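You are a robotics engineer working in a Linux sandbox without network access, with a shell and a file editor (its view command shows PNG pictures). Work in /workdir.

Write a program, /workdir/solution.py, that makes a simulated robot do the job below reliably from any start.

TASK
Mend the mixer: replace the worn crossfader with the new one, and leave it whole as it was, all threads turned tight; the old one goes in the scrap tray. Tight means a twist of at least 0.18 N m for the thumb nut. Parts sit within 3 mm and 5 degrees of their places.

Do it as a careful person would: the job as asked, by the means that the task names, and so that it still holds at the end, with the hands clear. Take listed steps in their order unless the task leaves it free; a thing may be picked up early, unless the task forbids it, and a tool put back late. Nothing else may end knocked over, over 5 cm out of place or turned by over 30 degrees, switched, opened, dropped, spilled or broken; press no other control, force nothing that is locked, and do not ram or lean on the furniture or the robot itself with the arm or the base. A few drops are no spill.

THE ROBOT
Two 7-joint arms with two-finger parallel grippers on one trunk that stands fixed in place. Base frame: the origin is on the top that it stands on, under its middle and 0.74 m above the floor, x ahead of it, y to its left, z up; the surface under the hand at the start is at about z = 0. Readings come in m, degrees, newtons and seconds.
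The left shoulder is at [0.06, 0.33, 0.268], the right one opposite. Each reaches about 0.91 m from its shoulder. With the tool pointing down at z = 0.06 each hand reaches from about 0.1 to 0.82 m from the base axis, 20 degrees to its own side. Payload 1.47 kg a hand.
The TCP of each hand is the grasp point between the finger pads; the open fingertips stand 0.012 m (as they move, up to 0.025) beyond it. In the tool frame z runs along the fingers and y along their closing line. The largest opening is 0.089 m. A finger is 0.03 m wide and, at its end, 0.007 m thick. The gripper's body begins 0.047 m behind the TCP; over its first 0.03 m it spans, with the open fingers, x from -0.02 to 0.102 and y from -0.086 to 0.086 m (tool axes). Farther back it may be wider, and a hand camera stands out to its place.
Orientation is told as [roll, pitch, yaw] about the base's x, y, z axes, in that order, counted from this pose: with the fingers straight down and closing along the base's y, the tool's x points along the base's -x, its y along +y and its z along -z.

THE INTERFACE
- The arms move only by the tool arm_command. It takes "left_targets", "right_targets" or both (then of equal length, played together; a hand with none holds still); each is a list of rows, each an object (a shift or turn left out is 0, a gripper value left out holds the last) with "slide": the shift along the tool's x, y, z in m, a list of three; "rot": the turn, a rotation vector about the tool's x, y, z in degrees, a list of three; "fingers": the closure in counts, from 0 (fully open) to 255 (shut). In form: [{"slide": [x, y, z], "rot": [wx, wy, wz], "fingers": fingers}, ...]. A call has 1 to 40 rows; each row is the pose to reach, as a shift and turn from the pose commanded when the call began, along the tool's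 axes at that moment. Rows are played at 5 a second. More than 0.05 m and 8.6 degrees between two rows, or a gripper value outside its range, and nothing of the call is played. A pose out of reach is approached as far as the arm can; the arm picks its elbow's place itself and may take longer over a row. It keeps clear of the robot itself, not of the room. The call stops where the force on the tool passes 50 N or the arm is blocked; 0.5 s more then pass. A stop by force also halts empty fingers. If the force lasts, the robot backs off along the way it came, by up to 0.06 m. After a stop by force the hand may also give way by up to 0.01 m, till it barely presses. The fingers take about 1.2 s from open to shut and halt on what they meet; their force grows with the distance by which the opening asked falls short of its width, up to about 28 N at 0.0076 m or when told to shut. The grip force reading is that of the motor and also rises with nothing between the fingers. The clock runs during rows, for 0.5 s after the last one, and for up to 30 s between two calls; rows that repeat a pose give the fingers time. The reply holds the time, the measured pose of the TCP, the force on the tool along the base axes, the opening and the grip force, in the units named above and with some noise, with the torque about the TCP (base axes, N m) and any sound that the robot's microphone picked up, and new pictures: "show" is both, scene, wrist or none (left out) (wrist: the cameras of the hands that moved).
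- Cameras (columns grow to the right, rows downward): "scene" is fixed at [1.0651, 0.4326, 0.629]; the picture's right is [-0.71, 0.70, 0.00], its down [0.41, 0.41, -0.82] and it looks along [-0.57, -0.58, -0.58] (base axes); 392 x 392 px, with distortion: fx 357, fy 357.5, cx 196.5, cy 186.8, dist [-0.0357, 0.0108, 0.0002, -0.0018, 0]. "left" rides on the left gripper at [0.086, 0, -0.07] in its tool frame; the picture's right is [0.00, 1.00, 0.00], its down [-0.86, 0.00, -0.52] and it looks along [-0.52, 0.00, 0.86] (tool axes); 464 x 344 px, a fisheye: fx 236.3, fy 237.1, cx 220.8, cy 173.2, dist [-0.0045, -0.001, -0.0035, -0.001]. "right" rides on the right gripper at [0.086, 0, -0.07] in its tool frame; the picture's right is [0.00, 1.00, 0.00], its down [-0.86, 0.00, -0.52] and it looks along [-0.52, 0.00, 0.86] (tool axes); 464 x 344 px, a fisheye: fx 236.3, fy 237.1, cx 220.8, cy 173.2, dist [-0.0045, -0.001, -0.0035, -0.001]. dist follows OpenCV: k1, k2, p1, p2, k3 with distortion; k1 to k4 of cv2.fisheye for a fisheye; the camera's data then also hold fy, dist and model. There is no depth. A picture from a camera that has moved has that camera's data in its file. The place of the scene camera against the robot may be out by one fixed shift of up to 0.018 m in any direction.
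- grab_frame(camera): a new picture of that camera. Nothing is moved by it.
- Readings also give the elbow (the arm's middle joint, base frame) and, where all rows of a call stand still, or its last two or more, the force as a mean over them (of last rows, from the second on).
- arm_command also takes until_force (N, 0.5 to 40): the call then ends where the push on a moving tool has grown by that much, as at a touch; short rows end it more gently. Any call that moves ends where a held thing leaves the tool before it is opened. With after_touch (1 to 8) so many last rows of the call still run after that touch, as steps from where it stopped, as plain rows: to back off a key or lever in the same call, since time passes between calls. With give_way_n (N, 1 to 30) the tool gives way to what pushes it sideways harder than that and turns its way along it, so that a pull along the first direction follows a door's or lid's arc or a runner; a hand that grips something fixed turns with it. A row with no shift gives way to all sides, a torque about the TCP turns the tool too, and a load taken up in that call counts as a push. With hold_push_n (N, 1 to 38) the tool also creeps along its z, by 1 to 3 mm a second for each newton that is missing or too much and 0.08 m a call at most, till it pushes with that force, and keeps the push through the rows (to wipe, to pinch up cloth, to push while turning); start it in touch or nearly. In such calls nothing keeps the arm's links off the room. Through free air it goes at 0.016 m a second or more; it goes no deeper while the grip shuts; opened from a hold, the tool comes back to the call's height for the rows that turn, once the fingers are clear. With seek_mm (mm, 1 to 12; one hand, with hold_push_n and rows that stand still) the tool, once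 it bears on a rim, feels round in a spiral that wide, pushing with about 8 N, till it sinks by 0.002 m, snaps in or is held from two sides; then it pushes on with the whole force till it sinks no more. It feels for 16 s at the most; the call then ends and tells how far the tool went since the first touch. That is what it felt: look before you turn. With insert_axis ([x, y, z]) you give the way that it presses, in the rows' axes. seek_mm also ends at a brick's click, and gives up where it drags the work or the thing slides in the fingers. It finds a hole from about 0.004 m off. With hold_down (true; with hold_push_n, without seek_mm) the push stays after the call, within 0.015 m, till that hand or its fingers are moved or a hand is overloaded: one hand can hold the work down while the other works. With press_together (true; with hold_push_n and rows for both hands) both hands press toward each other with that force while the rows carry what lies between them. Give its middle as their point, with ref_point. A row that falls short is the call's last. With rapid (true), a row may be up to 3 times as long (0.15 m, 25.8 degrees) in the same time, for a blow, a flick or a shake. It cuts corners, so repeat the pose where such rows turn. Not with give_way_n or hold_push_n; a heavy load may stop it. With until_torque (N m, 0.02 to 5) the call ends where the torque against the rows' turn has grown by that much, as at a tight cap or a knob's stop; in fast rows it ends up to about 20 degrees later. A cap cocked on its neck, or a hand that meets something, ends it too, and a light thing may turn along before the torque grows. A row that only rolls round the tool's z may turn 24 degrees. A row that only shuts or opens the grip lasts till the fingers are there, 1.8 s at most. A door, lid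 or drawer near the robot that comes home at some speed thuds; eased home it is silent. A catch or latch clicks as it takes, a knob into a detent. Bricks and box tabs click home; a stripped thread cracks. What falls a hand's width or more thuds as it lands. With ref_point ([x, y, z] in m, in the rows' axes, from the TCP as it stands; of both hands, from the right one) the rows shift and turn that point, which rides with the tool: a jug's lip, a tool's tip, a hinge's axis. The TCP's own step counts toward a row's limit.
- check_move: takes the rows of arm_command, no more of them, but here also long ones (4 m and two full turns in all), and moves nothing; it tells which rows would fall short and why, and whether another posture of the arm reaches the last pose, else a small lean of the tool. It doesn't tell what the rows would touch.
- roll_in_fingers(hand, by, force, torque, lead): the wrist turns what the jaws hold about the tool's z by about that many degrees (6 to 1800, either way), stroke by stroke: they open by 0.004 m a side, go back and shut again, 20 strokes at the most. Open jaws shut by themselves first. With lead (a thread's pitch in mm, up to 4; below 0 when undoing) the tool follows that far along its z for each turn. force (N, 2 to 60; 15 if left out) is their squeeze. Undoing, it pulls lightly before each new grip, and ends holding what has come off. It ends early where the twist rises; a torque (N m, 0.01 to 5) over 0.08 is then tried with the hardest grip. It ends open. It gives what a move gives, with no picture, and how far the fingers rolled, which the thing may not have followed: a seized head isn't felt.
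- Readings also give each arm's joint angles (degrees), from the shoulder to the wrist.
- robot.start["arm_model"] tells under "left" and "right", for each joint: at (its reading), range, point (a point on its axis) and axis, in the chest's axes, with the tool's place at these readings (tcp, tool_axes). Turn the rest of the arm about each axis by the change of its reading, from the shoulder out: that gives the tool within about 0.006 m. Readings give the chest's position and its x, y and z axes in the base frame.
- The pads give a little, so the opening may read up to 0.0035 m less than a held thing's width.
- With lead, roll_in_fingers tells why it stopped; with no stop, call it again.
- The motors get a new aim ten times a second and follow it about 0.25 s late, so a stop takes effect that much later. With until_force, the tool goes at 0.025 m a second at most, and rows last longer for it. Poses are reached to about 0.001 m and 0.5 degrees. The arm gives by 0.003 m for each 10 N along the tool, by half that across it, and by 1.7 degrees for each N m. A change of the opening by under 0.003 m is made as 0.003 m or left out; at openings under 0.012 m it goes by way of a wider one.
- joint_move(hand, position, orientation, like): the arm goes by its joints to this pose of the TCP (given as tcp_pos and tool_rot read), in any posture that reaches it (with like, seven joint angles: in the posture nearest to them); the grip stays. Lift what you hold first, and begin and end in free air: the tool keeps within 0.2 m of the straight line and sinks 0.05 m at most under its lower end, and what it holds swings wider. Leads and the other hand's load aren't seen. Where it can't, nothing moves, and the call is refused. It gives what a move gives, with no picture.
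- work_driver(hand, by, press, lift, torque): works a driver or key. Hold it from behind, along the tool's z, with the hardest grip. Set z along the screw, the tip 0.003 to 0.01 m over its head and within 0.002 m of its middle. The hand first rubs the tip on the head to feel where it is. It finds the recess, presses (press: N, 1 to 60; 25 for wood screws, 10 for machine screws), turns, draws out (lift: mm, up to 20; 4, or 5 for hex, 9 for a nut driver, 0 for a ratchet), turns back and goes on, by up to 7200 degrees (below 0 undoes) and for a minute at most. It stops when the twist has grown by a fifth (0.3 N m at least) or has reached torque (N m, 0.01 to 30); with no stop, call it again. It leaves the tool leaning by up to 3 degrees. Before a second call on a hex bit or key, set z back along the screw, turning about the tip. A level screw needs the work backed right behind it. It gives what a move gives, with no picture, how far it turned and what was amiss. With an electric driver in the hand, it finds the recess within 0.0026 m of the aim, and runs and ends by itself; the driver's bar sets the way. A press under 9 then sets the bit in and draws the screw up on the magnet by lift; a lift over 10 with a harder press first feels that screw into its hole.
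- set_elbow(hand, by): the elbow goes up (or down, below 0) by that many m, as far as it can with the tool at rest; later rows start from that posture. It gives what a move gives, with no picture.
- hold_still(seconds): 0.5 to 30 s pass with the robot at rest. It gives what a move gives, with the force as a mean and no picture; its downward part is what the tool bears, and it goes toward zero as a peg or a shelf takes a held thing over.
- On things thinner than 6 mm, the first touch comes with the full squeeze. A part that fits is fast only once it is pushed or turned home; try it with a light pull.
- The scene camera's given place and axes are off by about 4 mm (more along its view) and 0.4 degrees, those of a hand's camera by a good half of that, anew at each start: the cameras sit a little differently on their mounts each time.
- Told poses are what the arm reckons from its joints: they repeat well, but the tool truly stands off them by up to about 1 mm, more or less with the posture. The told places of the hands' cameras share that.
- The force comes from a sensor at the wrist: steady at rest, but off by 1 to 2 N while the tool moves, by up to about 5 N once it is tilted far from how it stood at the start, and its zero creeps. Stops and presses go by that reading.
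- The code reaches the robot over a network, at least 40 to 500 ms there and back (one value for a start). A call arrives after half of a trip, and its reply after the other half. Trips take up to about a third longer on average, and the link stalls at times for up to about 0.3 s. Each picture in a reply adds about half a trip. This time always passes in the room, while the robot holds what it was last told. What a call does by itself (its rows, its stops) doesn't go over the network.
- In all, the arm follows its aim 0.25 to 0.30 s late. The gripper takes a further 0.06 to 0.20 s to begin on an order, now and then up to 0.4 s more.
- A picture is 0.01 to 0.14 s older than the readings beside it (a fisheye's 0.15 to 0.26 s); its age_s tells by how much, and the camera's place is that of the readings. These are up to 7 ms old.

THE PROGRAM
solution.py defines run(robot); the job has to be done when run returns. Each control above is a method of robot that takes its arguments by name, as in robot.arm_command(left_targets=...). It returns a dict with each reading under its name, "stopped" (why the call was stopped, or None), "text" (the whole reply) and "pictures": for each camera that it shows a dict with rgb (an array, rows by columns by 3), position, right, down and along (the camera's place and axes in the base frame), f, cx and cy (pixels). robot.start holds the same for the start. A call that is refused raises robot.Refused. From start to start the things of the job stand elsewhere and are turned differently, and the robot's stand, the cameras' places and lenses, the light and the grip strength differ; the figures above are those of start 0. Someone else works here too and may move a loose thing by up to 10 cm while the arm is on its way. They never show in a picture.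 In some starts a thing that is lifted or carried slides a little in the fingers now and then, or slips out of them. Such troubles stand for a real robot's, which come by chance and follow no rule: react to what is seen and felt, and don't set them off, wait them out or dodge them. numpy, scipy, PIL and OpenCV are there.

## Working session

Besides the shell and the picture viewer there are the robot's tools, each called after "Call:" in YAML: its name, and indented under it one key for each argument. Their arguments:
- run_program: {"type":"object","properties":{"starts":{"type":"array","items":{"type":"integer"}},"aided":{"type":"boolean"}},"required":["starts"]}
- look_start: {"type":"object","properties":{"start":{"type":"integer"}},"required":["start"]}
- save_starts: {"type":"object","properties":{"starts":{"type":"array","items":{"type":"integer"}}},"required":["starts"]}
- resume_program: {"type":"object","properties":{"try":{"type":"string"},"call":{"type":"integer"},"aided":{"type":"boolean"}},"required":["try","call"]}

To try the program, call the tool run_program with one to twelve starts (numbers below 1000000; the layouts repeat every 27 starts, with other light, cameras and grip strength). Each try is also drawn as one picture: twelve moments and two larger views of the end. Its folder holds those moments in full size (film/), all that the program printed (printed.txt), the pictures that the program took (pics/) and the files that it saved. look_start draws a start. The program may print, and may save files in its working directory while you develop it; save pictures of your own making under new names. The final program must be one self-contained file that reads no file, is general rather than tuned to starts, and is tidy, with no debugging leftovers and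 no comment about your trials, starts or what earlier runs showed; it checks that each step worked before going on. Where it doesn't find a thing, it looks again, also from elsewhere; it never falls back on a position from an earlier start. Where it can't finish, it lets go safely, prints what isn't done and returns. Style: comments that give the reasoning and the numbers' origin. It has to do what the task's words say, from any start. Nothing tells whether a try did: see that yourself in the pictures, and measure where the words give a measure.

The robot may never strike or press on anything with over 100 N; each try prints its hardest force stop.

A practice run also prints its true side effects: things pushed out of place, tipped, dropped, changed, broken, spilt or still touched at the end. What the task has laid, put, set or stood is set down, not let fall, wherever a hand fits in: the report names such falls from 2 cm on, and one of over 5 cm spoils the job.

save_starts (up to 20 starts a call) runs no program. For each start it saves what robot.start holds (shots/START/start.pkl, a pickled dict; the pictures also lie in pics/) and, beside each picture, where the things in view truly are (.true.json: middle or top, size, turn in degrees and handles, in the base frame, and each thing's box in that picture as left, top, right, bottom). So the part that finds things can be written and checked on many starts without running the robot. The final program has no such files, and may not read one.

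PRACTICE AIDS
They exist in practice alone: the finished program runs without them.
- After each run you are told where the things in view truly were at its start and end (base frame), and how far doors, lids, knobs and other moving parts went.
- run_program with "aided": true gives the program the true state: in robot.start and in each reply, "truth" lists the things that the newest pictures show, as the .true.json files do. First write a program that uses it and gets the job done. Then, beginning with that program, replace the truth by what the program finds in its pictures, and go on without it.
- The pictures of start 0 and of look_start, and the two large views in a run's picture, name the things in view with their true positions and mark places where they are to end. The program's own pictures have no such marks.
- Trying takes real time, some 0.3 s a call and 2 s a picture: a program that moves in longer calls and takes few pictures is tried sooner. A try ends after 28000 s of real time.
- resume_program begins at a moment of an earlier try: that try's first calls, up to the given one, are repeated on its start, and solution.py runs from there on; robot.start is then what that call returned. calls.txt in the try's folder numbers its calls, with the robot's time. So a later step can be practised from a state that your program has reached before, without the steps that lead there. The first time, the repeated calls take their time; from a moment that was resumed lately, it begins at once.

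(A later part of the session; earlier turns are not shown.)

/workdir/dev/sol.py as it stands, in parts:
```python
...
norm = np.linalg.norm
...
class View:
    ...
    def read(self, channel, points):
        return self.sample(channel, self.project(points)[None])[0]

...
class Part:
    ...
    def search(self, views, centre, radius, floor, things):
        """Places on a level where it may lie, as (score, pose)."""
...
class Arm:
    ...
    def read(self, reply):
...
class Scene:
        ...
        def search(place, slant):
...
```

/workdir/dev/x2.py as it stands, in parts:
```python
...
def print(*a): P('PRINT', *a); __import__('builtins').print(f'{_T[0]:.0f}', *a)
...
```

View /workdir/v/b.png

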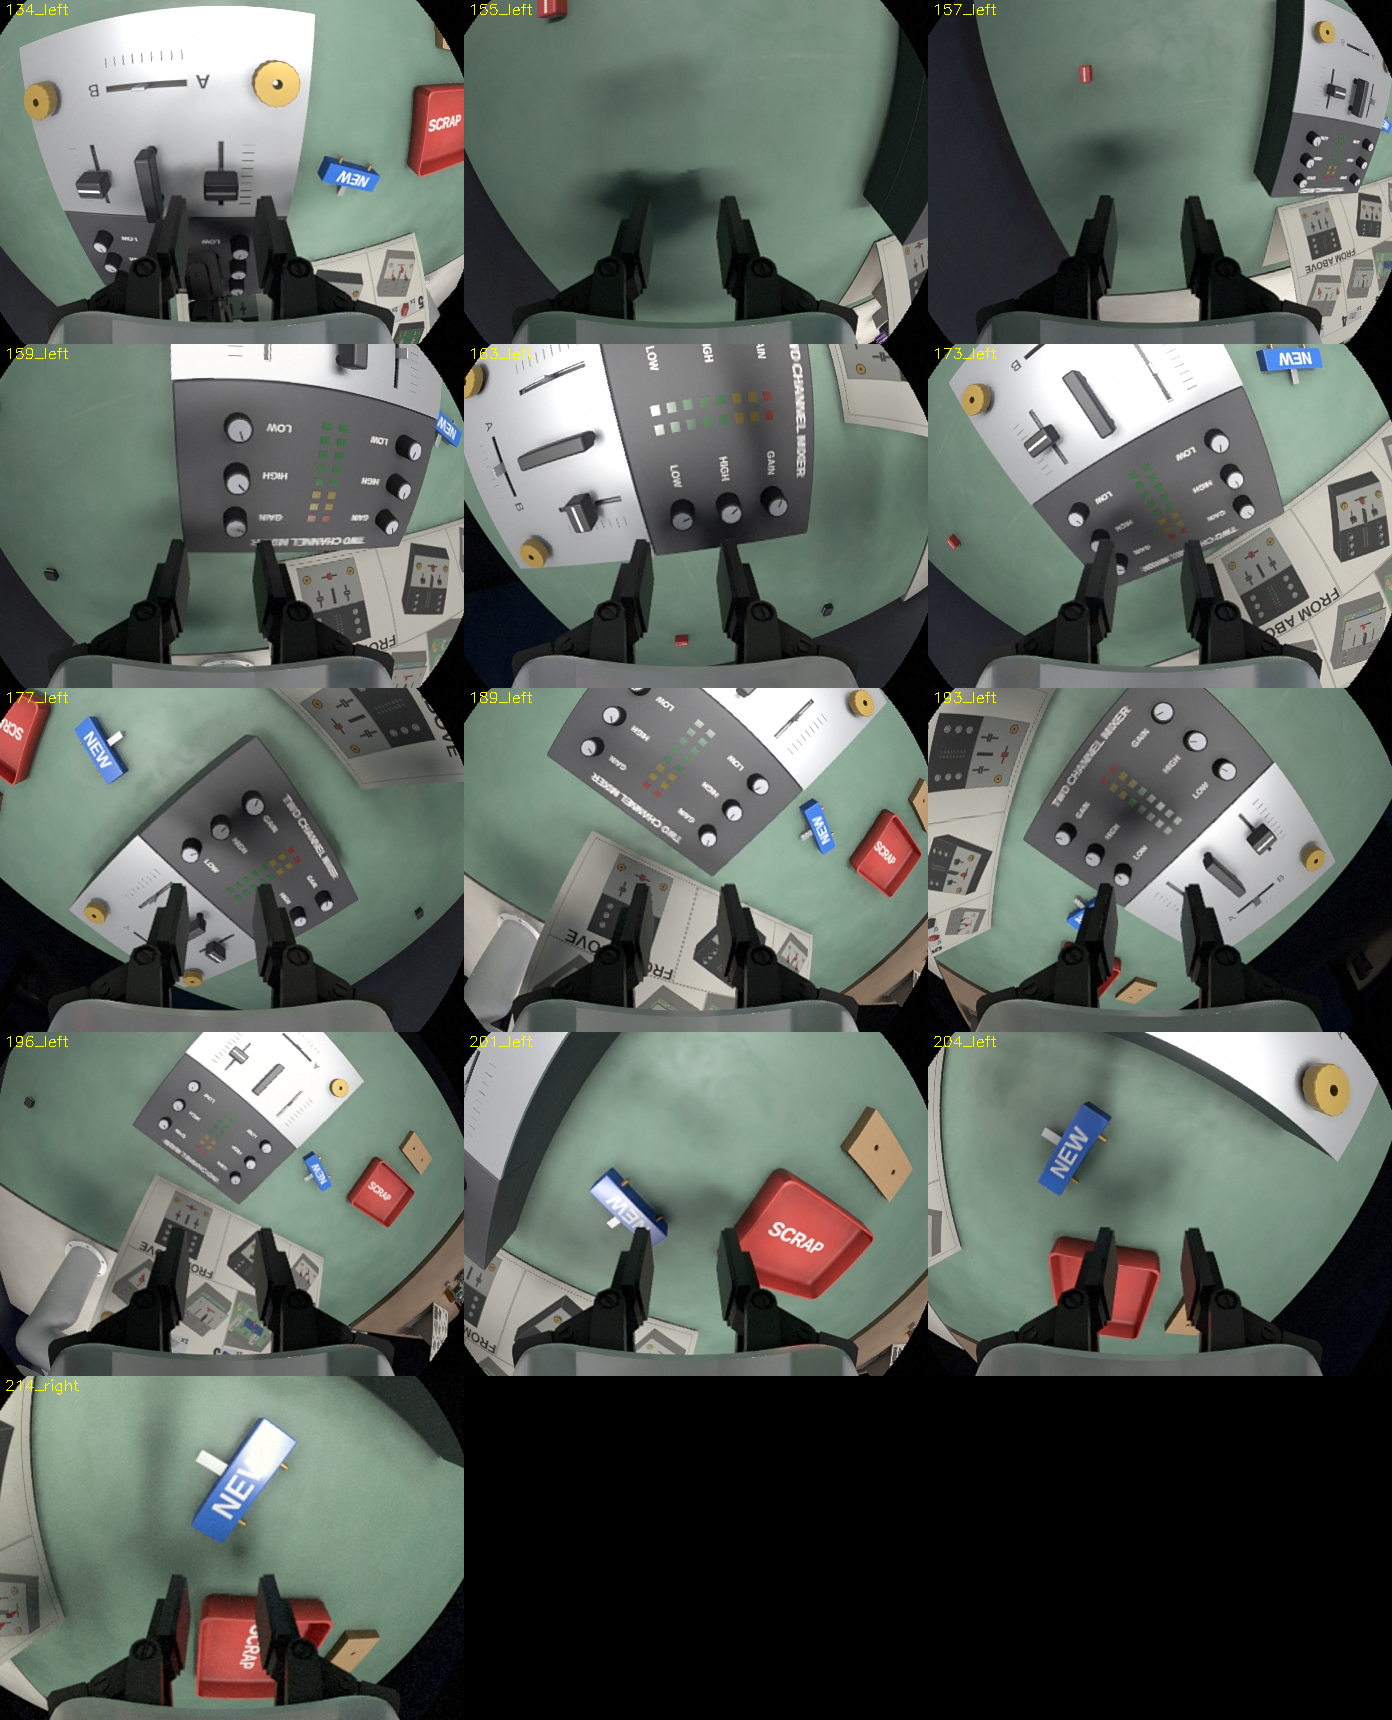

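View /workdir/v/a.png

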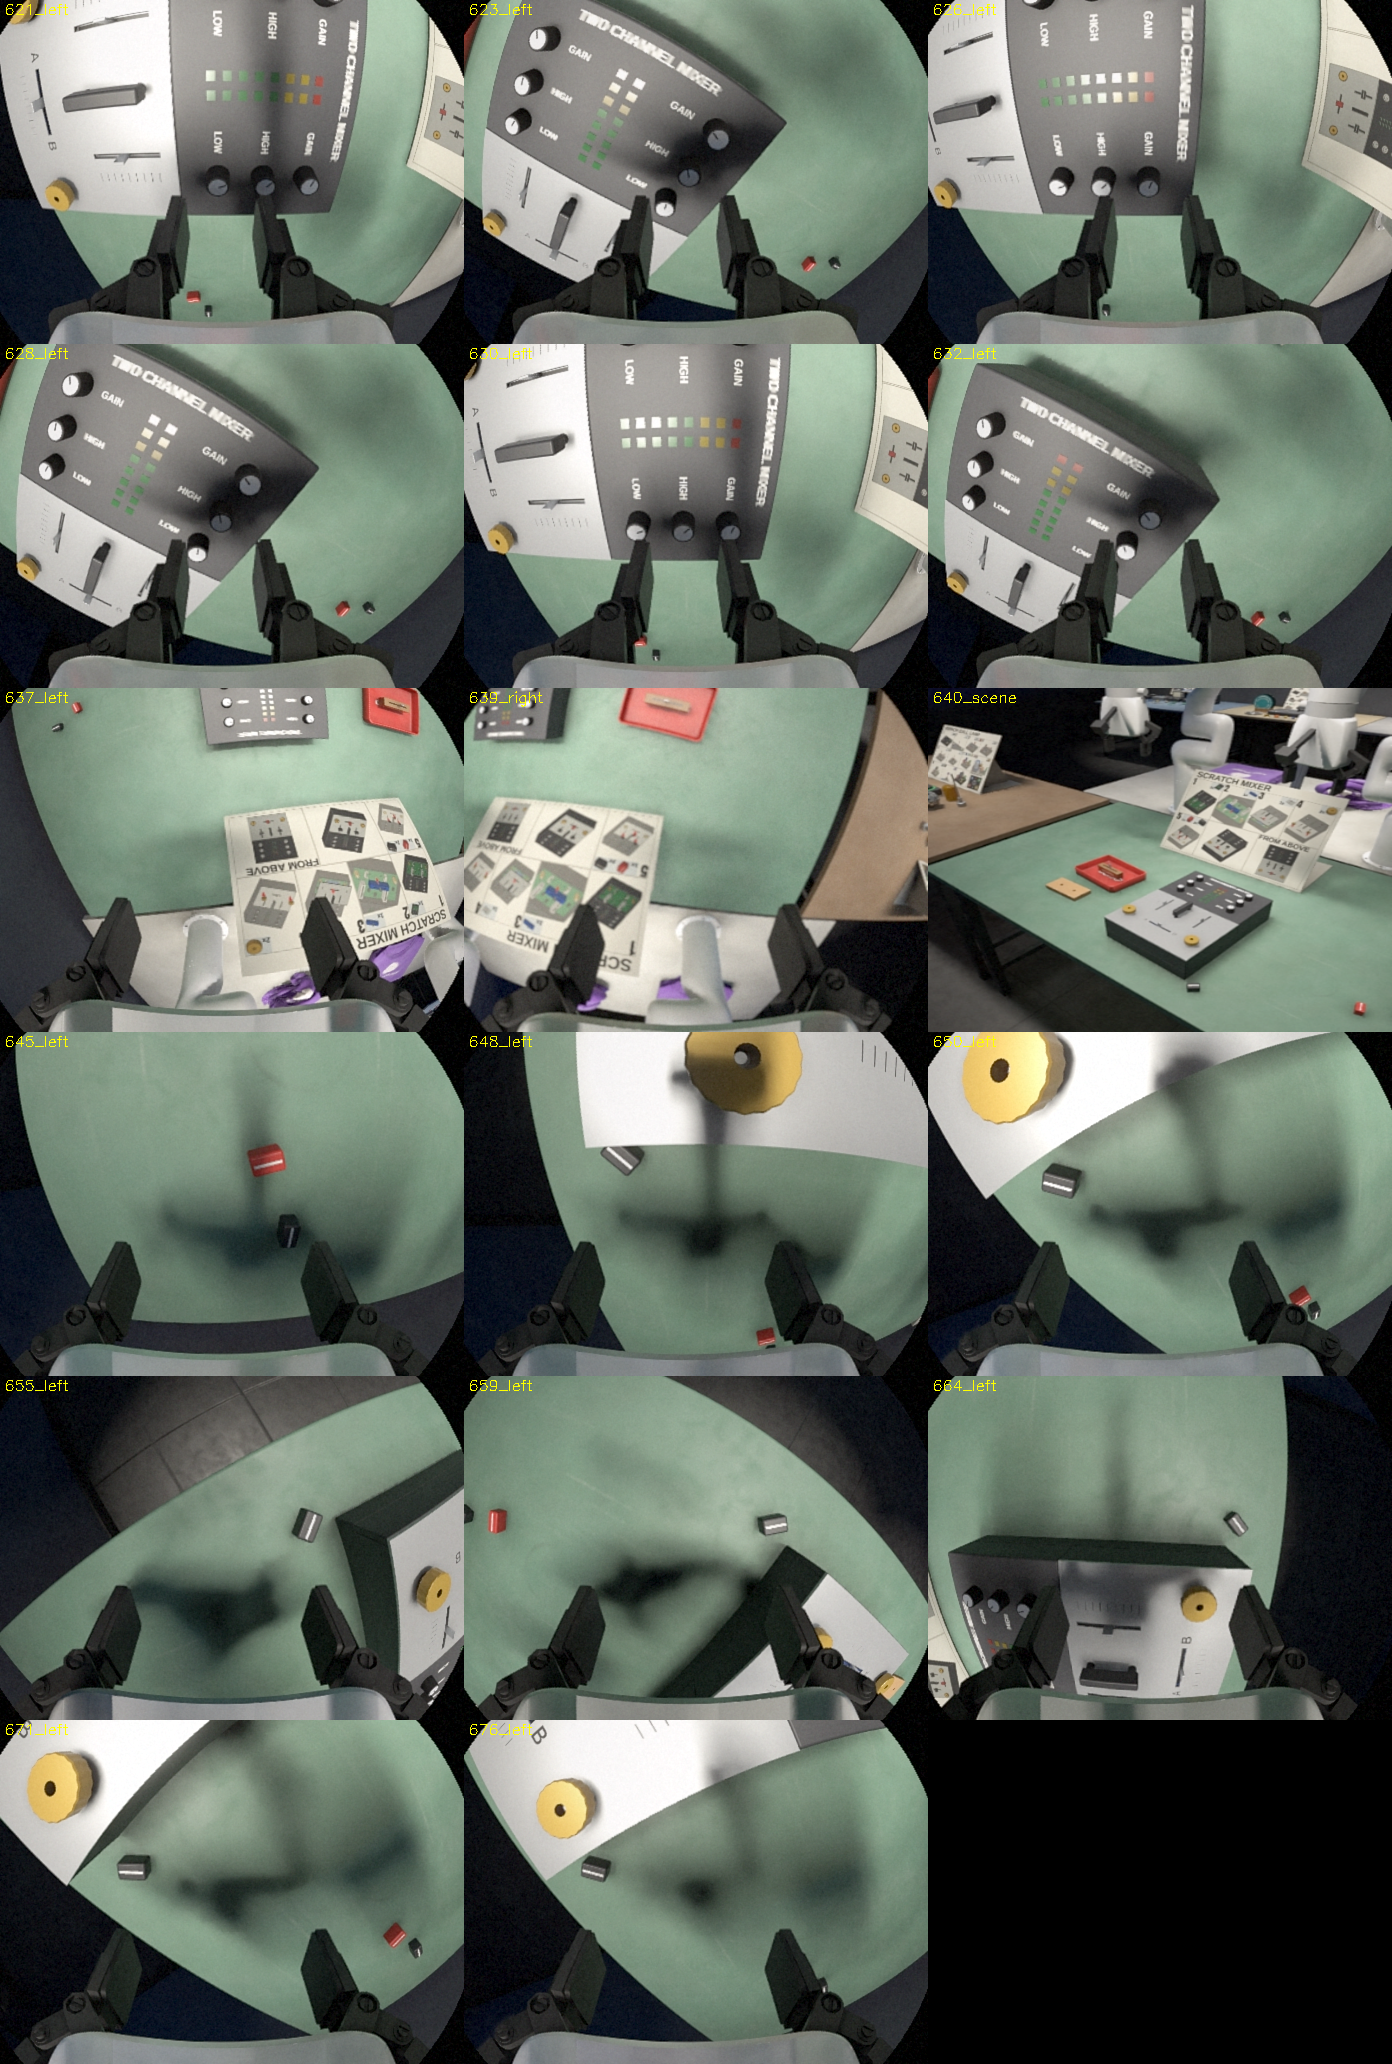

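```bash
cd /workdir && cat dev/src/b_robot_model.py; sed -n 60,170p dev/src/a_geometry.py
```

```text
# ------------------------------------------------------------------ the robot's body

SHOULDER = {'left': np.array([60, 330, 268.0]), 'right': np.array([60, -330, 268.0])}
DOWN = np.diag([-1.0, 1, -1, 1])  # the tool's axes at roll, pitch, yaw = 0
CAMERA = np.array([86, 0, -70.0])  # the hand camera in the tool frame
OPEN = 88.7
# Link lengths, from robot.start["arm_model"].
UPPER_ARM, FOREARM, WRIST_OFFSET, WRIST_TO_TCP = 297.7, 351.2, 76, 247
FOLDED, REACH = 138, 632  # shoulder to wrist; near its ends, 125 and 649, the arm follows poorly
SPIN = 140  # the last joint turns further, but then the arm swings its elbow out


def tip_length(opening):
    """How far the fingertips stand beyond the TCP: they swing forward as they close."""
    return np.interp(opening, [0, 12, 23, 33, 47, 68, OPEN],
                     [24.8, 25.6, 25.8, 25.2, 23.8, 19.9, 12.8])


@lru_cache(None)
def gripper_shape(opening):
    """The hand in its tool frame. All but the fingers' ends carry a pad for safety."""
    tip, y = tip_length(opening), opening / 2
    knuckle = max(58, y + 38)
    parts = [box((-20, 20), (-knuckle, knuckle), (-50, -85), pad=4, spacing=22),
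             box((-12, 12), (-22, 22), (-80, -140), pad=30, spacing=30),
             box((70, 102), (-17, 17), (-52, -88), pad=5, spacing=20),
             box((30, 80), (-12, 12), (-85, -125), pad=8, spacing=25),
             rod(Z * -150, Z * -WRIST_TO_TCP, 50)]
    for side in (-1, 1):
        parts += [box((-15, 15), (side * y, side * (y + 7)), (tip, tip - 20), spacing=7.5),
                  box((-15, 15), (side * y, side * (y + 14)), (tip - 20, tip - 40), spacing=10),
                  box((-15, 15), (side * (y + 4), side * (y + 28)), (tip - 42, -50), pad=3)]
    return union(parts)


class Posture:
    """The elbow-up posture that the arm takes for a tool pose."""

    def __init__(self, side, T):
        self.T, self.shoulder, z = T, SHOULDER[side], T[:3, 2]
        self.flange = T[:3, 3] - WRIST_TO_TCP * z
        back = self.shoulder - self.flange
        for _ in range(4):  # the wrist's offset points back along the forearm
            offset = unit(back - z * (back @ z))
            self.wrist = self.flange + WRIST_OFFSET * offset
            self.stretch = norm(self.wrist - self.shoulder)
            line = (self.wrist - self.shoulder) / self.stretch
            up = unit(Z - line * line[2])
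            along = (UPPER_ARM ** 2 + self.stretch ** 2 - FOREARM ** 2) / (2 * self.stretch)
            self.elbow = (self.shoulder + along * line
                          + np.sqrt(max(UPPER_ARM ** 2 - along ** 2, 0)) * up)
            forearm = unit(self.elbow - self.wrist)
            # The forearm's axis passes the elbow 77.5 mm to the outside.
            back = 0.975 * forearm + 0.221 * unit(up - forearm * (up @ forearm))
        self.spin = np.degrees(np.arctan2(-back @ T[:3, 1], -back @ T[:3, 0]))
        self.bend = angle(-back, z)  # near 0 the wrist is singular
        # By check_move, the robot keeps these parts of a hand this far from the other shoulder.
        keep = (self.flange, 200), (apply(T, CAMERA), 180), (T[:3, 3], 215)
        rooms = [np.hypot(x - self.shoulder[0], y + self.shoulder[1]) - far for (x, y, _), far in keep]
        # A wrist that gets over or behind its own shoulder winds the first joint up to its stop.
        x, y, z = self.wrist - self.shoulder
        self.room = min(*rooms, x + abs(y) / 2 - max(z, 0) / 5 - 20)

    def possible(self, slack=0):
        return (FOLDED - slack < self.stretch < REACH + slack and abs(self.spin) < SPIN + 2 * slack
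                and 22 - slack < self.bend < 150 and self.room > -slack)

    def effort(self):
        """A cost that favours an upright tool, a bent arm and a centred last joint."""
        return (angle(self.T[:3, 2], -Z) + max(self.stretch - 600, 260 - self.stretch, 0) / 5
                + (self.spin / 50) ** 2)

    def shape(self, opening, elbow=None):
        """The elbow is 245 mm broad, and drifts sideways by 30 mm more than it leans back."""
        elbow = self.elbow if elbow is None else elbow
        ahead = unit((self.wrist - self.shoulder) * (1, 1, 0))
        across = (100 + max((self.shoulder - elbow) @ ahead, 0)) * ahead[[1, 0, 2]] * (1, -1, 0)
        return union([gripper_shape(round(opening)).moved(self.T), rod(self.flange, self.wrist, 50),
                      rod(self.wrist, elbow, 52), rod(elbow - across, elbow + across, 52),
                      rod(elbow, (elbow + self.shoulder) / 2, 56)])


def tool_axes(yaw, tilt=0):
    """Fingers down, then tilted about their closing line; a tilt above 0 lifts the camera."""
    return turn(Z, yaw) @ turn(Y, tilt) @ DOWN


# The arms' columns, and the pole with its clamp that stands between them.
STAND = union([rod(s * (1, 1, 0), s, 65) for s in SHOULDER.values()]
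              + [rod((0, 0, 0), (-130, 0, 700), 30), box((-90, 60), (-35, 35), (0, 70), pad=5)])


def rotvec(T):
    return Rotation.from_matrix(T[:3, :3]).as_rotvec(degrees=True)


def yaw_of(T):
    return np.degrees(np.arctan2(T[1, 0], T[0, 0]))


def angle(u, v):
    return np.degrees(np.arccos(np.clip(unit(u) @ unit(v), -1, 1)))


def apart(A, B):
    return norm(A[:3, 3] - B[:3, 3])


def raised(T, by):
    return pose(Z * by) @ T


def backed(T, by):
    """A tool pose drawn back along its fingers."""
    return T @ pose(Z * -by)


def ramp(values, zero, one):
    return np.clip((values - zero) / (one - zero), 0, 1)


class Shape:
    """Boxes, each wrapped in a pad, and balls that cover their surfaces."""

    def __init__(self, frames=(), halves=(), pads=(), balls=()):
        self.frames = np.reshape(frames, (-1, 4, 4))  # these map the world into each box
        self.halves = np.reshape(halves, (-1, 3))
        self.pads = np.asarray(pads, float)
        self.balls = np.reshape(balls, (-1, 4))  # x, y, z, radius

    def __add__(self, other):
        return Shape(*(np.concatenate([getattr(self, name), getattr(other, name)])
                       for name in ('frames', 'halves', 'pads', 'balls')))

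    def moved(self, T):
        balls = self.balls.copy()
        balls[:, :3] = apply(T, balls[:, :3])
        return Shape(self.frames @ inv(T), self.halves, self.pads, balls)

    def local(self, points):
        return self.frames[:, :3, :3] @ points.T + self.frames[:, :3, 3:]

    def depth(self, points):
        """Each point's distance from the shape, below 0 inside it."""
        q = np.abs(self.local(points)) - self.halves[..., None]
        d = np.sqrt((np.maximum(q, 0) ** 2).sum(1)) + np.minimum(q.max(1), 0)
        return (d - self.pads[:, None]).min(0, initial=1e3)

    def gap(self, other):
        return (other.depth(self.balls[:, :3]) - self.balls[:, 3]).min(initial=1e3)

    def bottom(self):
        return (self.balls[:, 2] - self.balls[:, 3]).min()

    def top(self):
        return (self.balls[:, 2] + self.balls[:, 3]).max()

    def hides(self, eye, points, grow=0):
        """Which points lie behind the shape as seen from the eye (a point on it does not)."""
        hidden = np.zeros(len(points), bool)
        end = 1 - 2 / norm(points - eye, axis=1)
        for frame, half in zip(self.frames, self.halves + self.pads[:, None] + grow):
            start = apply(frame, eye)
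            if np.any(np.abs(start) > half):
                way = apply(frame, points) - start + 1e-9
                a, b = (-half - start) / way, (half - start) / way
                hidden |= (np.maximum(np.minimum(a, b).max(1), 0)
                           < np.minimum(np.maximum(a, b).min(1), end))
        return hidden


def box(xs, ys, zs, pad=0, spacing=16):
    low, high = np.sort([xs, ys, zs], axis=1).T
    ticks = [np.linspace(a, b, int(np.ceil((b - a) / spacing)) + 1) for a, b in zip(low, high)]
    points = np.array(list(product(*ticks)))
    points = points[((points == low) | (points == high)).any(1)]
    return Shape(pose(-(low + high) / 2), (high - low) / 2, [pad],
                 np.c_[points, np.full(len(points), pad)])


def block(centre, size, **options):
    return box(*[(c - s / 2, c + s / 2) for c, s in zip(centre, size)], **options)


def rod(a, b, radius):
    a, b = np.asarray(a, float), np.asarray(b, float)
    z = unit(b - a)
    x = np.eye(3)[np.argmin(np.abs(z))]
    x = unit(x - z * (x @ z))
    y = z[[1, 2, 0]] * x[[2, 0, 1]] - z[[2, 0, 1]] * x[[1, 2, 0]]
    points = np.linspace(a, b, int(2 * norm(b - a) / radius) + 2)
    return Shape(inv(pose((a + b) / 2, np.c_[x, y, z])), (0, 0, norm(b - a) / 2), [radius],
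                 np.c_[points, np.full(len(points), radius)])


def union(shapes):
    return sum(shapes, Shape())
```

```bash
cd /workdir && ls dev; ls runs | sed 's/_start.*//' | sort | uniq -c | tail -22 | tr '\n' ' '; cat > /tmp/st.py <<'EOF'
import glob,re,numpy as np,collections
sc=collections.defaultdict(list); slips=[]
for f in sorted(glob.glob('/workdir/runs/0[2-4]*/log.txt')):
    run=f.split('/')[-2]
    if int(run[:3])<26: continue
    L=open(f).read().split('\n')
    for i,l in enumerate(L):
        m=re.search(r'recognise (.*?) (\d+) starts (\S+) \((\S+) (\S+) (\S+)\)',l)
        if m:
            tr=[]
            for k in L[i+1:i+4]:
                t=re.search(r'TRUE (.*?) \((\S+) (\S+) (\S+)\)',k)
                if not t: break
                tr.append([float(x) for x in t.groups()[1:]])
            p=np.array([float(x) for x in m.groups()[3:]])
            d=min([np.linalg.norm(p[:2]-np.array(t[:2])) for t in tr],default=999)
            kind='true' if d<5 else 'false' if d>15 else 'near'
            sc[m[1],kind,'hi' if p[2]>40 else 'lo'].append(float(m[3]))
        if 'held thing left' in l:
            h=re.search(r'r \((\S+) (\S+) (\S+)\)',l); name=None
            inj=any('INJECT' in k for k in L[max(0,i-6):i+2])
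            for k in L[i:i+400]:
                if name is None:
                    n=re.search(r'Trying again: the (.*) slipped',k)
                    if n: name=n[1]
                elif 'grasp ' in k and '>' in k: break
                elif 'recognise' in k:
                    m=re.search(r'starts (\S+) \((\S+) (\S+) (\S+)\)',k)
                    if m and float(m[1])>.75: last=m
            try: slips.append((run,name,inj,[float(x) for x in h.groups()],[float(x) for x in last.groups()[1:]])); del last
            except Exception: pass
for k in sorted(sc):
    if 'cap' in k[0] or 'nut' in k[0]: print(k,len(sc[k]),np.percentile(sc[k],(0,5,25,50,75,95,100)).round(2))
for r,n,inj,h,p in slips:
    if not inj: print(r,n,'h',round(h[2]),'dist',round(np.hypot(h[0]-p[0],h[1]-p[1])),'z',p[2])
EOF
python3 /tmp/st.py
```

```text
bak
build.sh
cal0.npy
e1.py
e2.py
e3.py
e4.py
e5.py
e6.py
e7.py
fit0.py
harness.py
kin0.py
layouts.py
lg.sh
lib0.py
lib1.py
me.npy
mock.py
off.py
p1.py
pulls.py
sheet.py
sol.py
src
sub.py
vis0.py
x1.py
x2.py
x3.py
x4.py
x5.py
x6.py
x7.py
      1 024       6 025       1 026       1 027       1 028      12 029      12 030      12 031      12 032       3 033       1 034       1 035       1 036       1 037       1 038       1 039       1 040       1 041       6 042      12 043       1 044      12 045 ('channel fader cap', 'false', 'hi') 1 [0.29 0.29 0.29 0.29 0.29 0.29 0.29]
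('channel fader cap', 'false', 'lo') 22 [0.37 0.37 0.69 0.83 1.06 1.17 1.2 ]
('channel fader cap', 'near', 'lo') 25 [0.2  0.21 0.33 0.41 0.47 0.55 0.55]
('channel fader cap', 'true', 'lo') 129 [0.34 0.63 0.86 1.12 1.22 1.32 1.35]
('crossfader cap', 'false', 'lo') 3 [0.32 0.33 0.36 0.41 0.44 0.46 0.46]
('crossfader cap', 'near', 'lo') 2 [0.42 0.43 0.47 0.52 0.58 0.62 0.63]
('crossfader cap', 'true', 'lo') 106 [0.33 0.68 0.82 0.94 1.12 1.22 1.27]
('thumb nut', 'false', 'hi') 5 [0.28 0.29 0.32 0.36 0.44 0.48 0.49]
('thumb nut', 'false', 'lo') 2 [0.39 0.4  0.42 0.44 0.46 0.48 0.49]
('thumb nut', 'near', 'hi') 4 [0.31 0.33 0.42 0.53 0.61 0.63 0.63]
('thumb nut', 'near', 'lo') 6 [0.5  0.52 0.56 0.57 0.62 0.72 0.74]
('thumb nut', 'true', 'hi') 14 [0.49 0.57 0.63 0.66 1.   1.1  1.11]
('thumb nut', 'true', 'lo') 182 [0.35 0.66 0.78 1.   1.13 1.21 1.34]
029_start103 thumb nut h 126 dist 2 z 82.5
029_start88 thumb nut h 144 dist 9 z 82.5
029_start91 thumb nut h 122 dist 3 z 82.5
030_start105 fader plate h 156 dist 36 z 1.5
030_start110 thumb nut h 141 dist 118 z 7.5
030_start118 thumb nut h 141 dist 52 z 7.5
030_start118 new crossfader h 248 dist 75 z 14.7
033_start214 new crossfader h 206 dist 248 z 9.0
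033_start214 fader plate h 63 dist 24 z 1.5
033_start214 thumb nut h 373 dist 181 z 16.4
042_start214 new crossfader h 56 dist 9 z 11.4
042_start220 thumb nut h 128 dist 55 z 10.3
042_start220 channel fader cap h 129 dist 95 z 8.5
043_start301 crossfader cap h 152 dist 48 z 7.0
043_start304 thumb nut h 127 dist 58 z 7.5
043_start306 thumb nut h 72 dist 5 z 7.5
043_start306 channel fader cap h 130 dist 144 z 11.0
043_start306 channel fader cap h 55 dist 52 z 7.0
043_start308 thumb nut h 126 dist 34 z 12.4
043_start310 new crossfader h 103 dist 37 z 9.0
043_start311 channel fader cap h 150 dist 54 z 8.5
```

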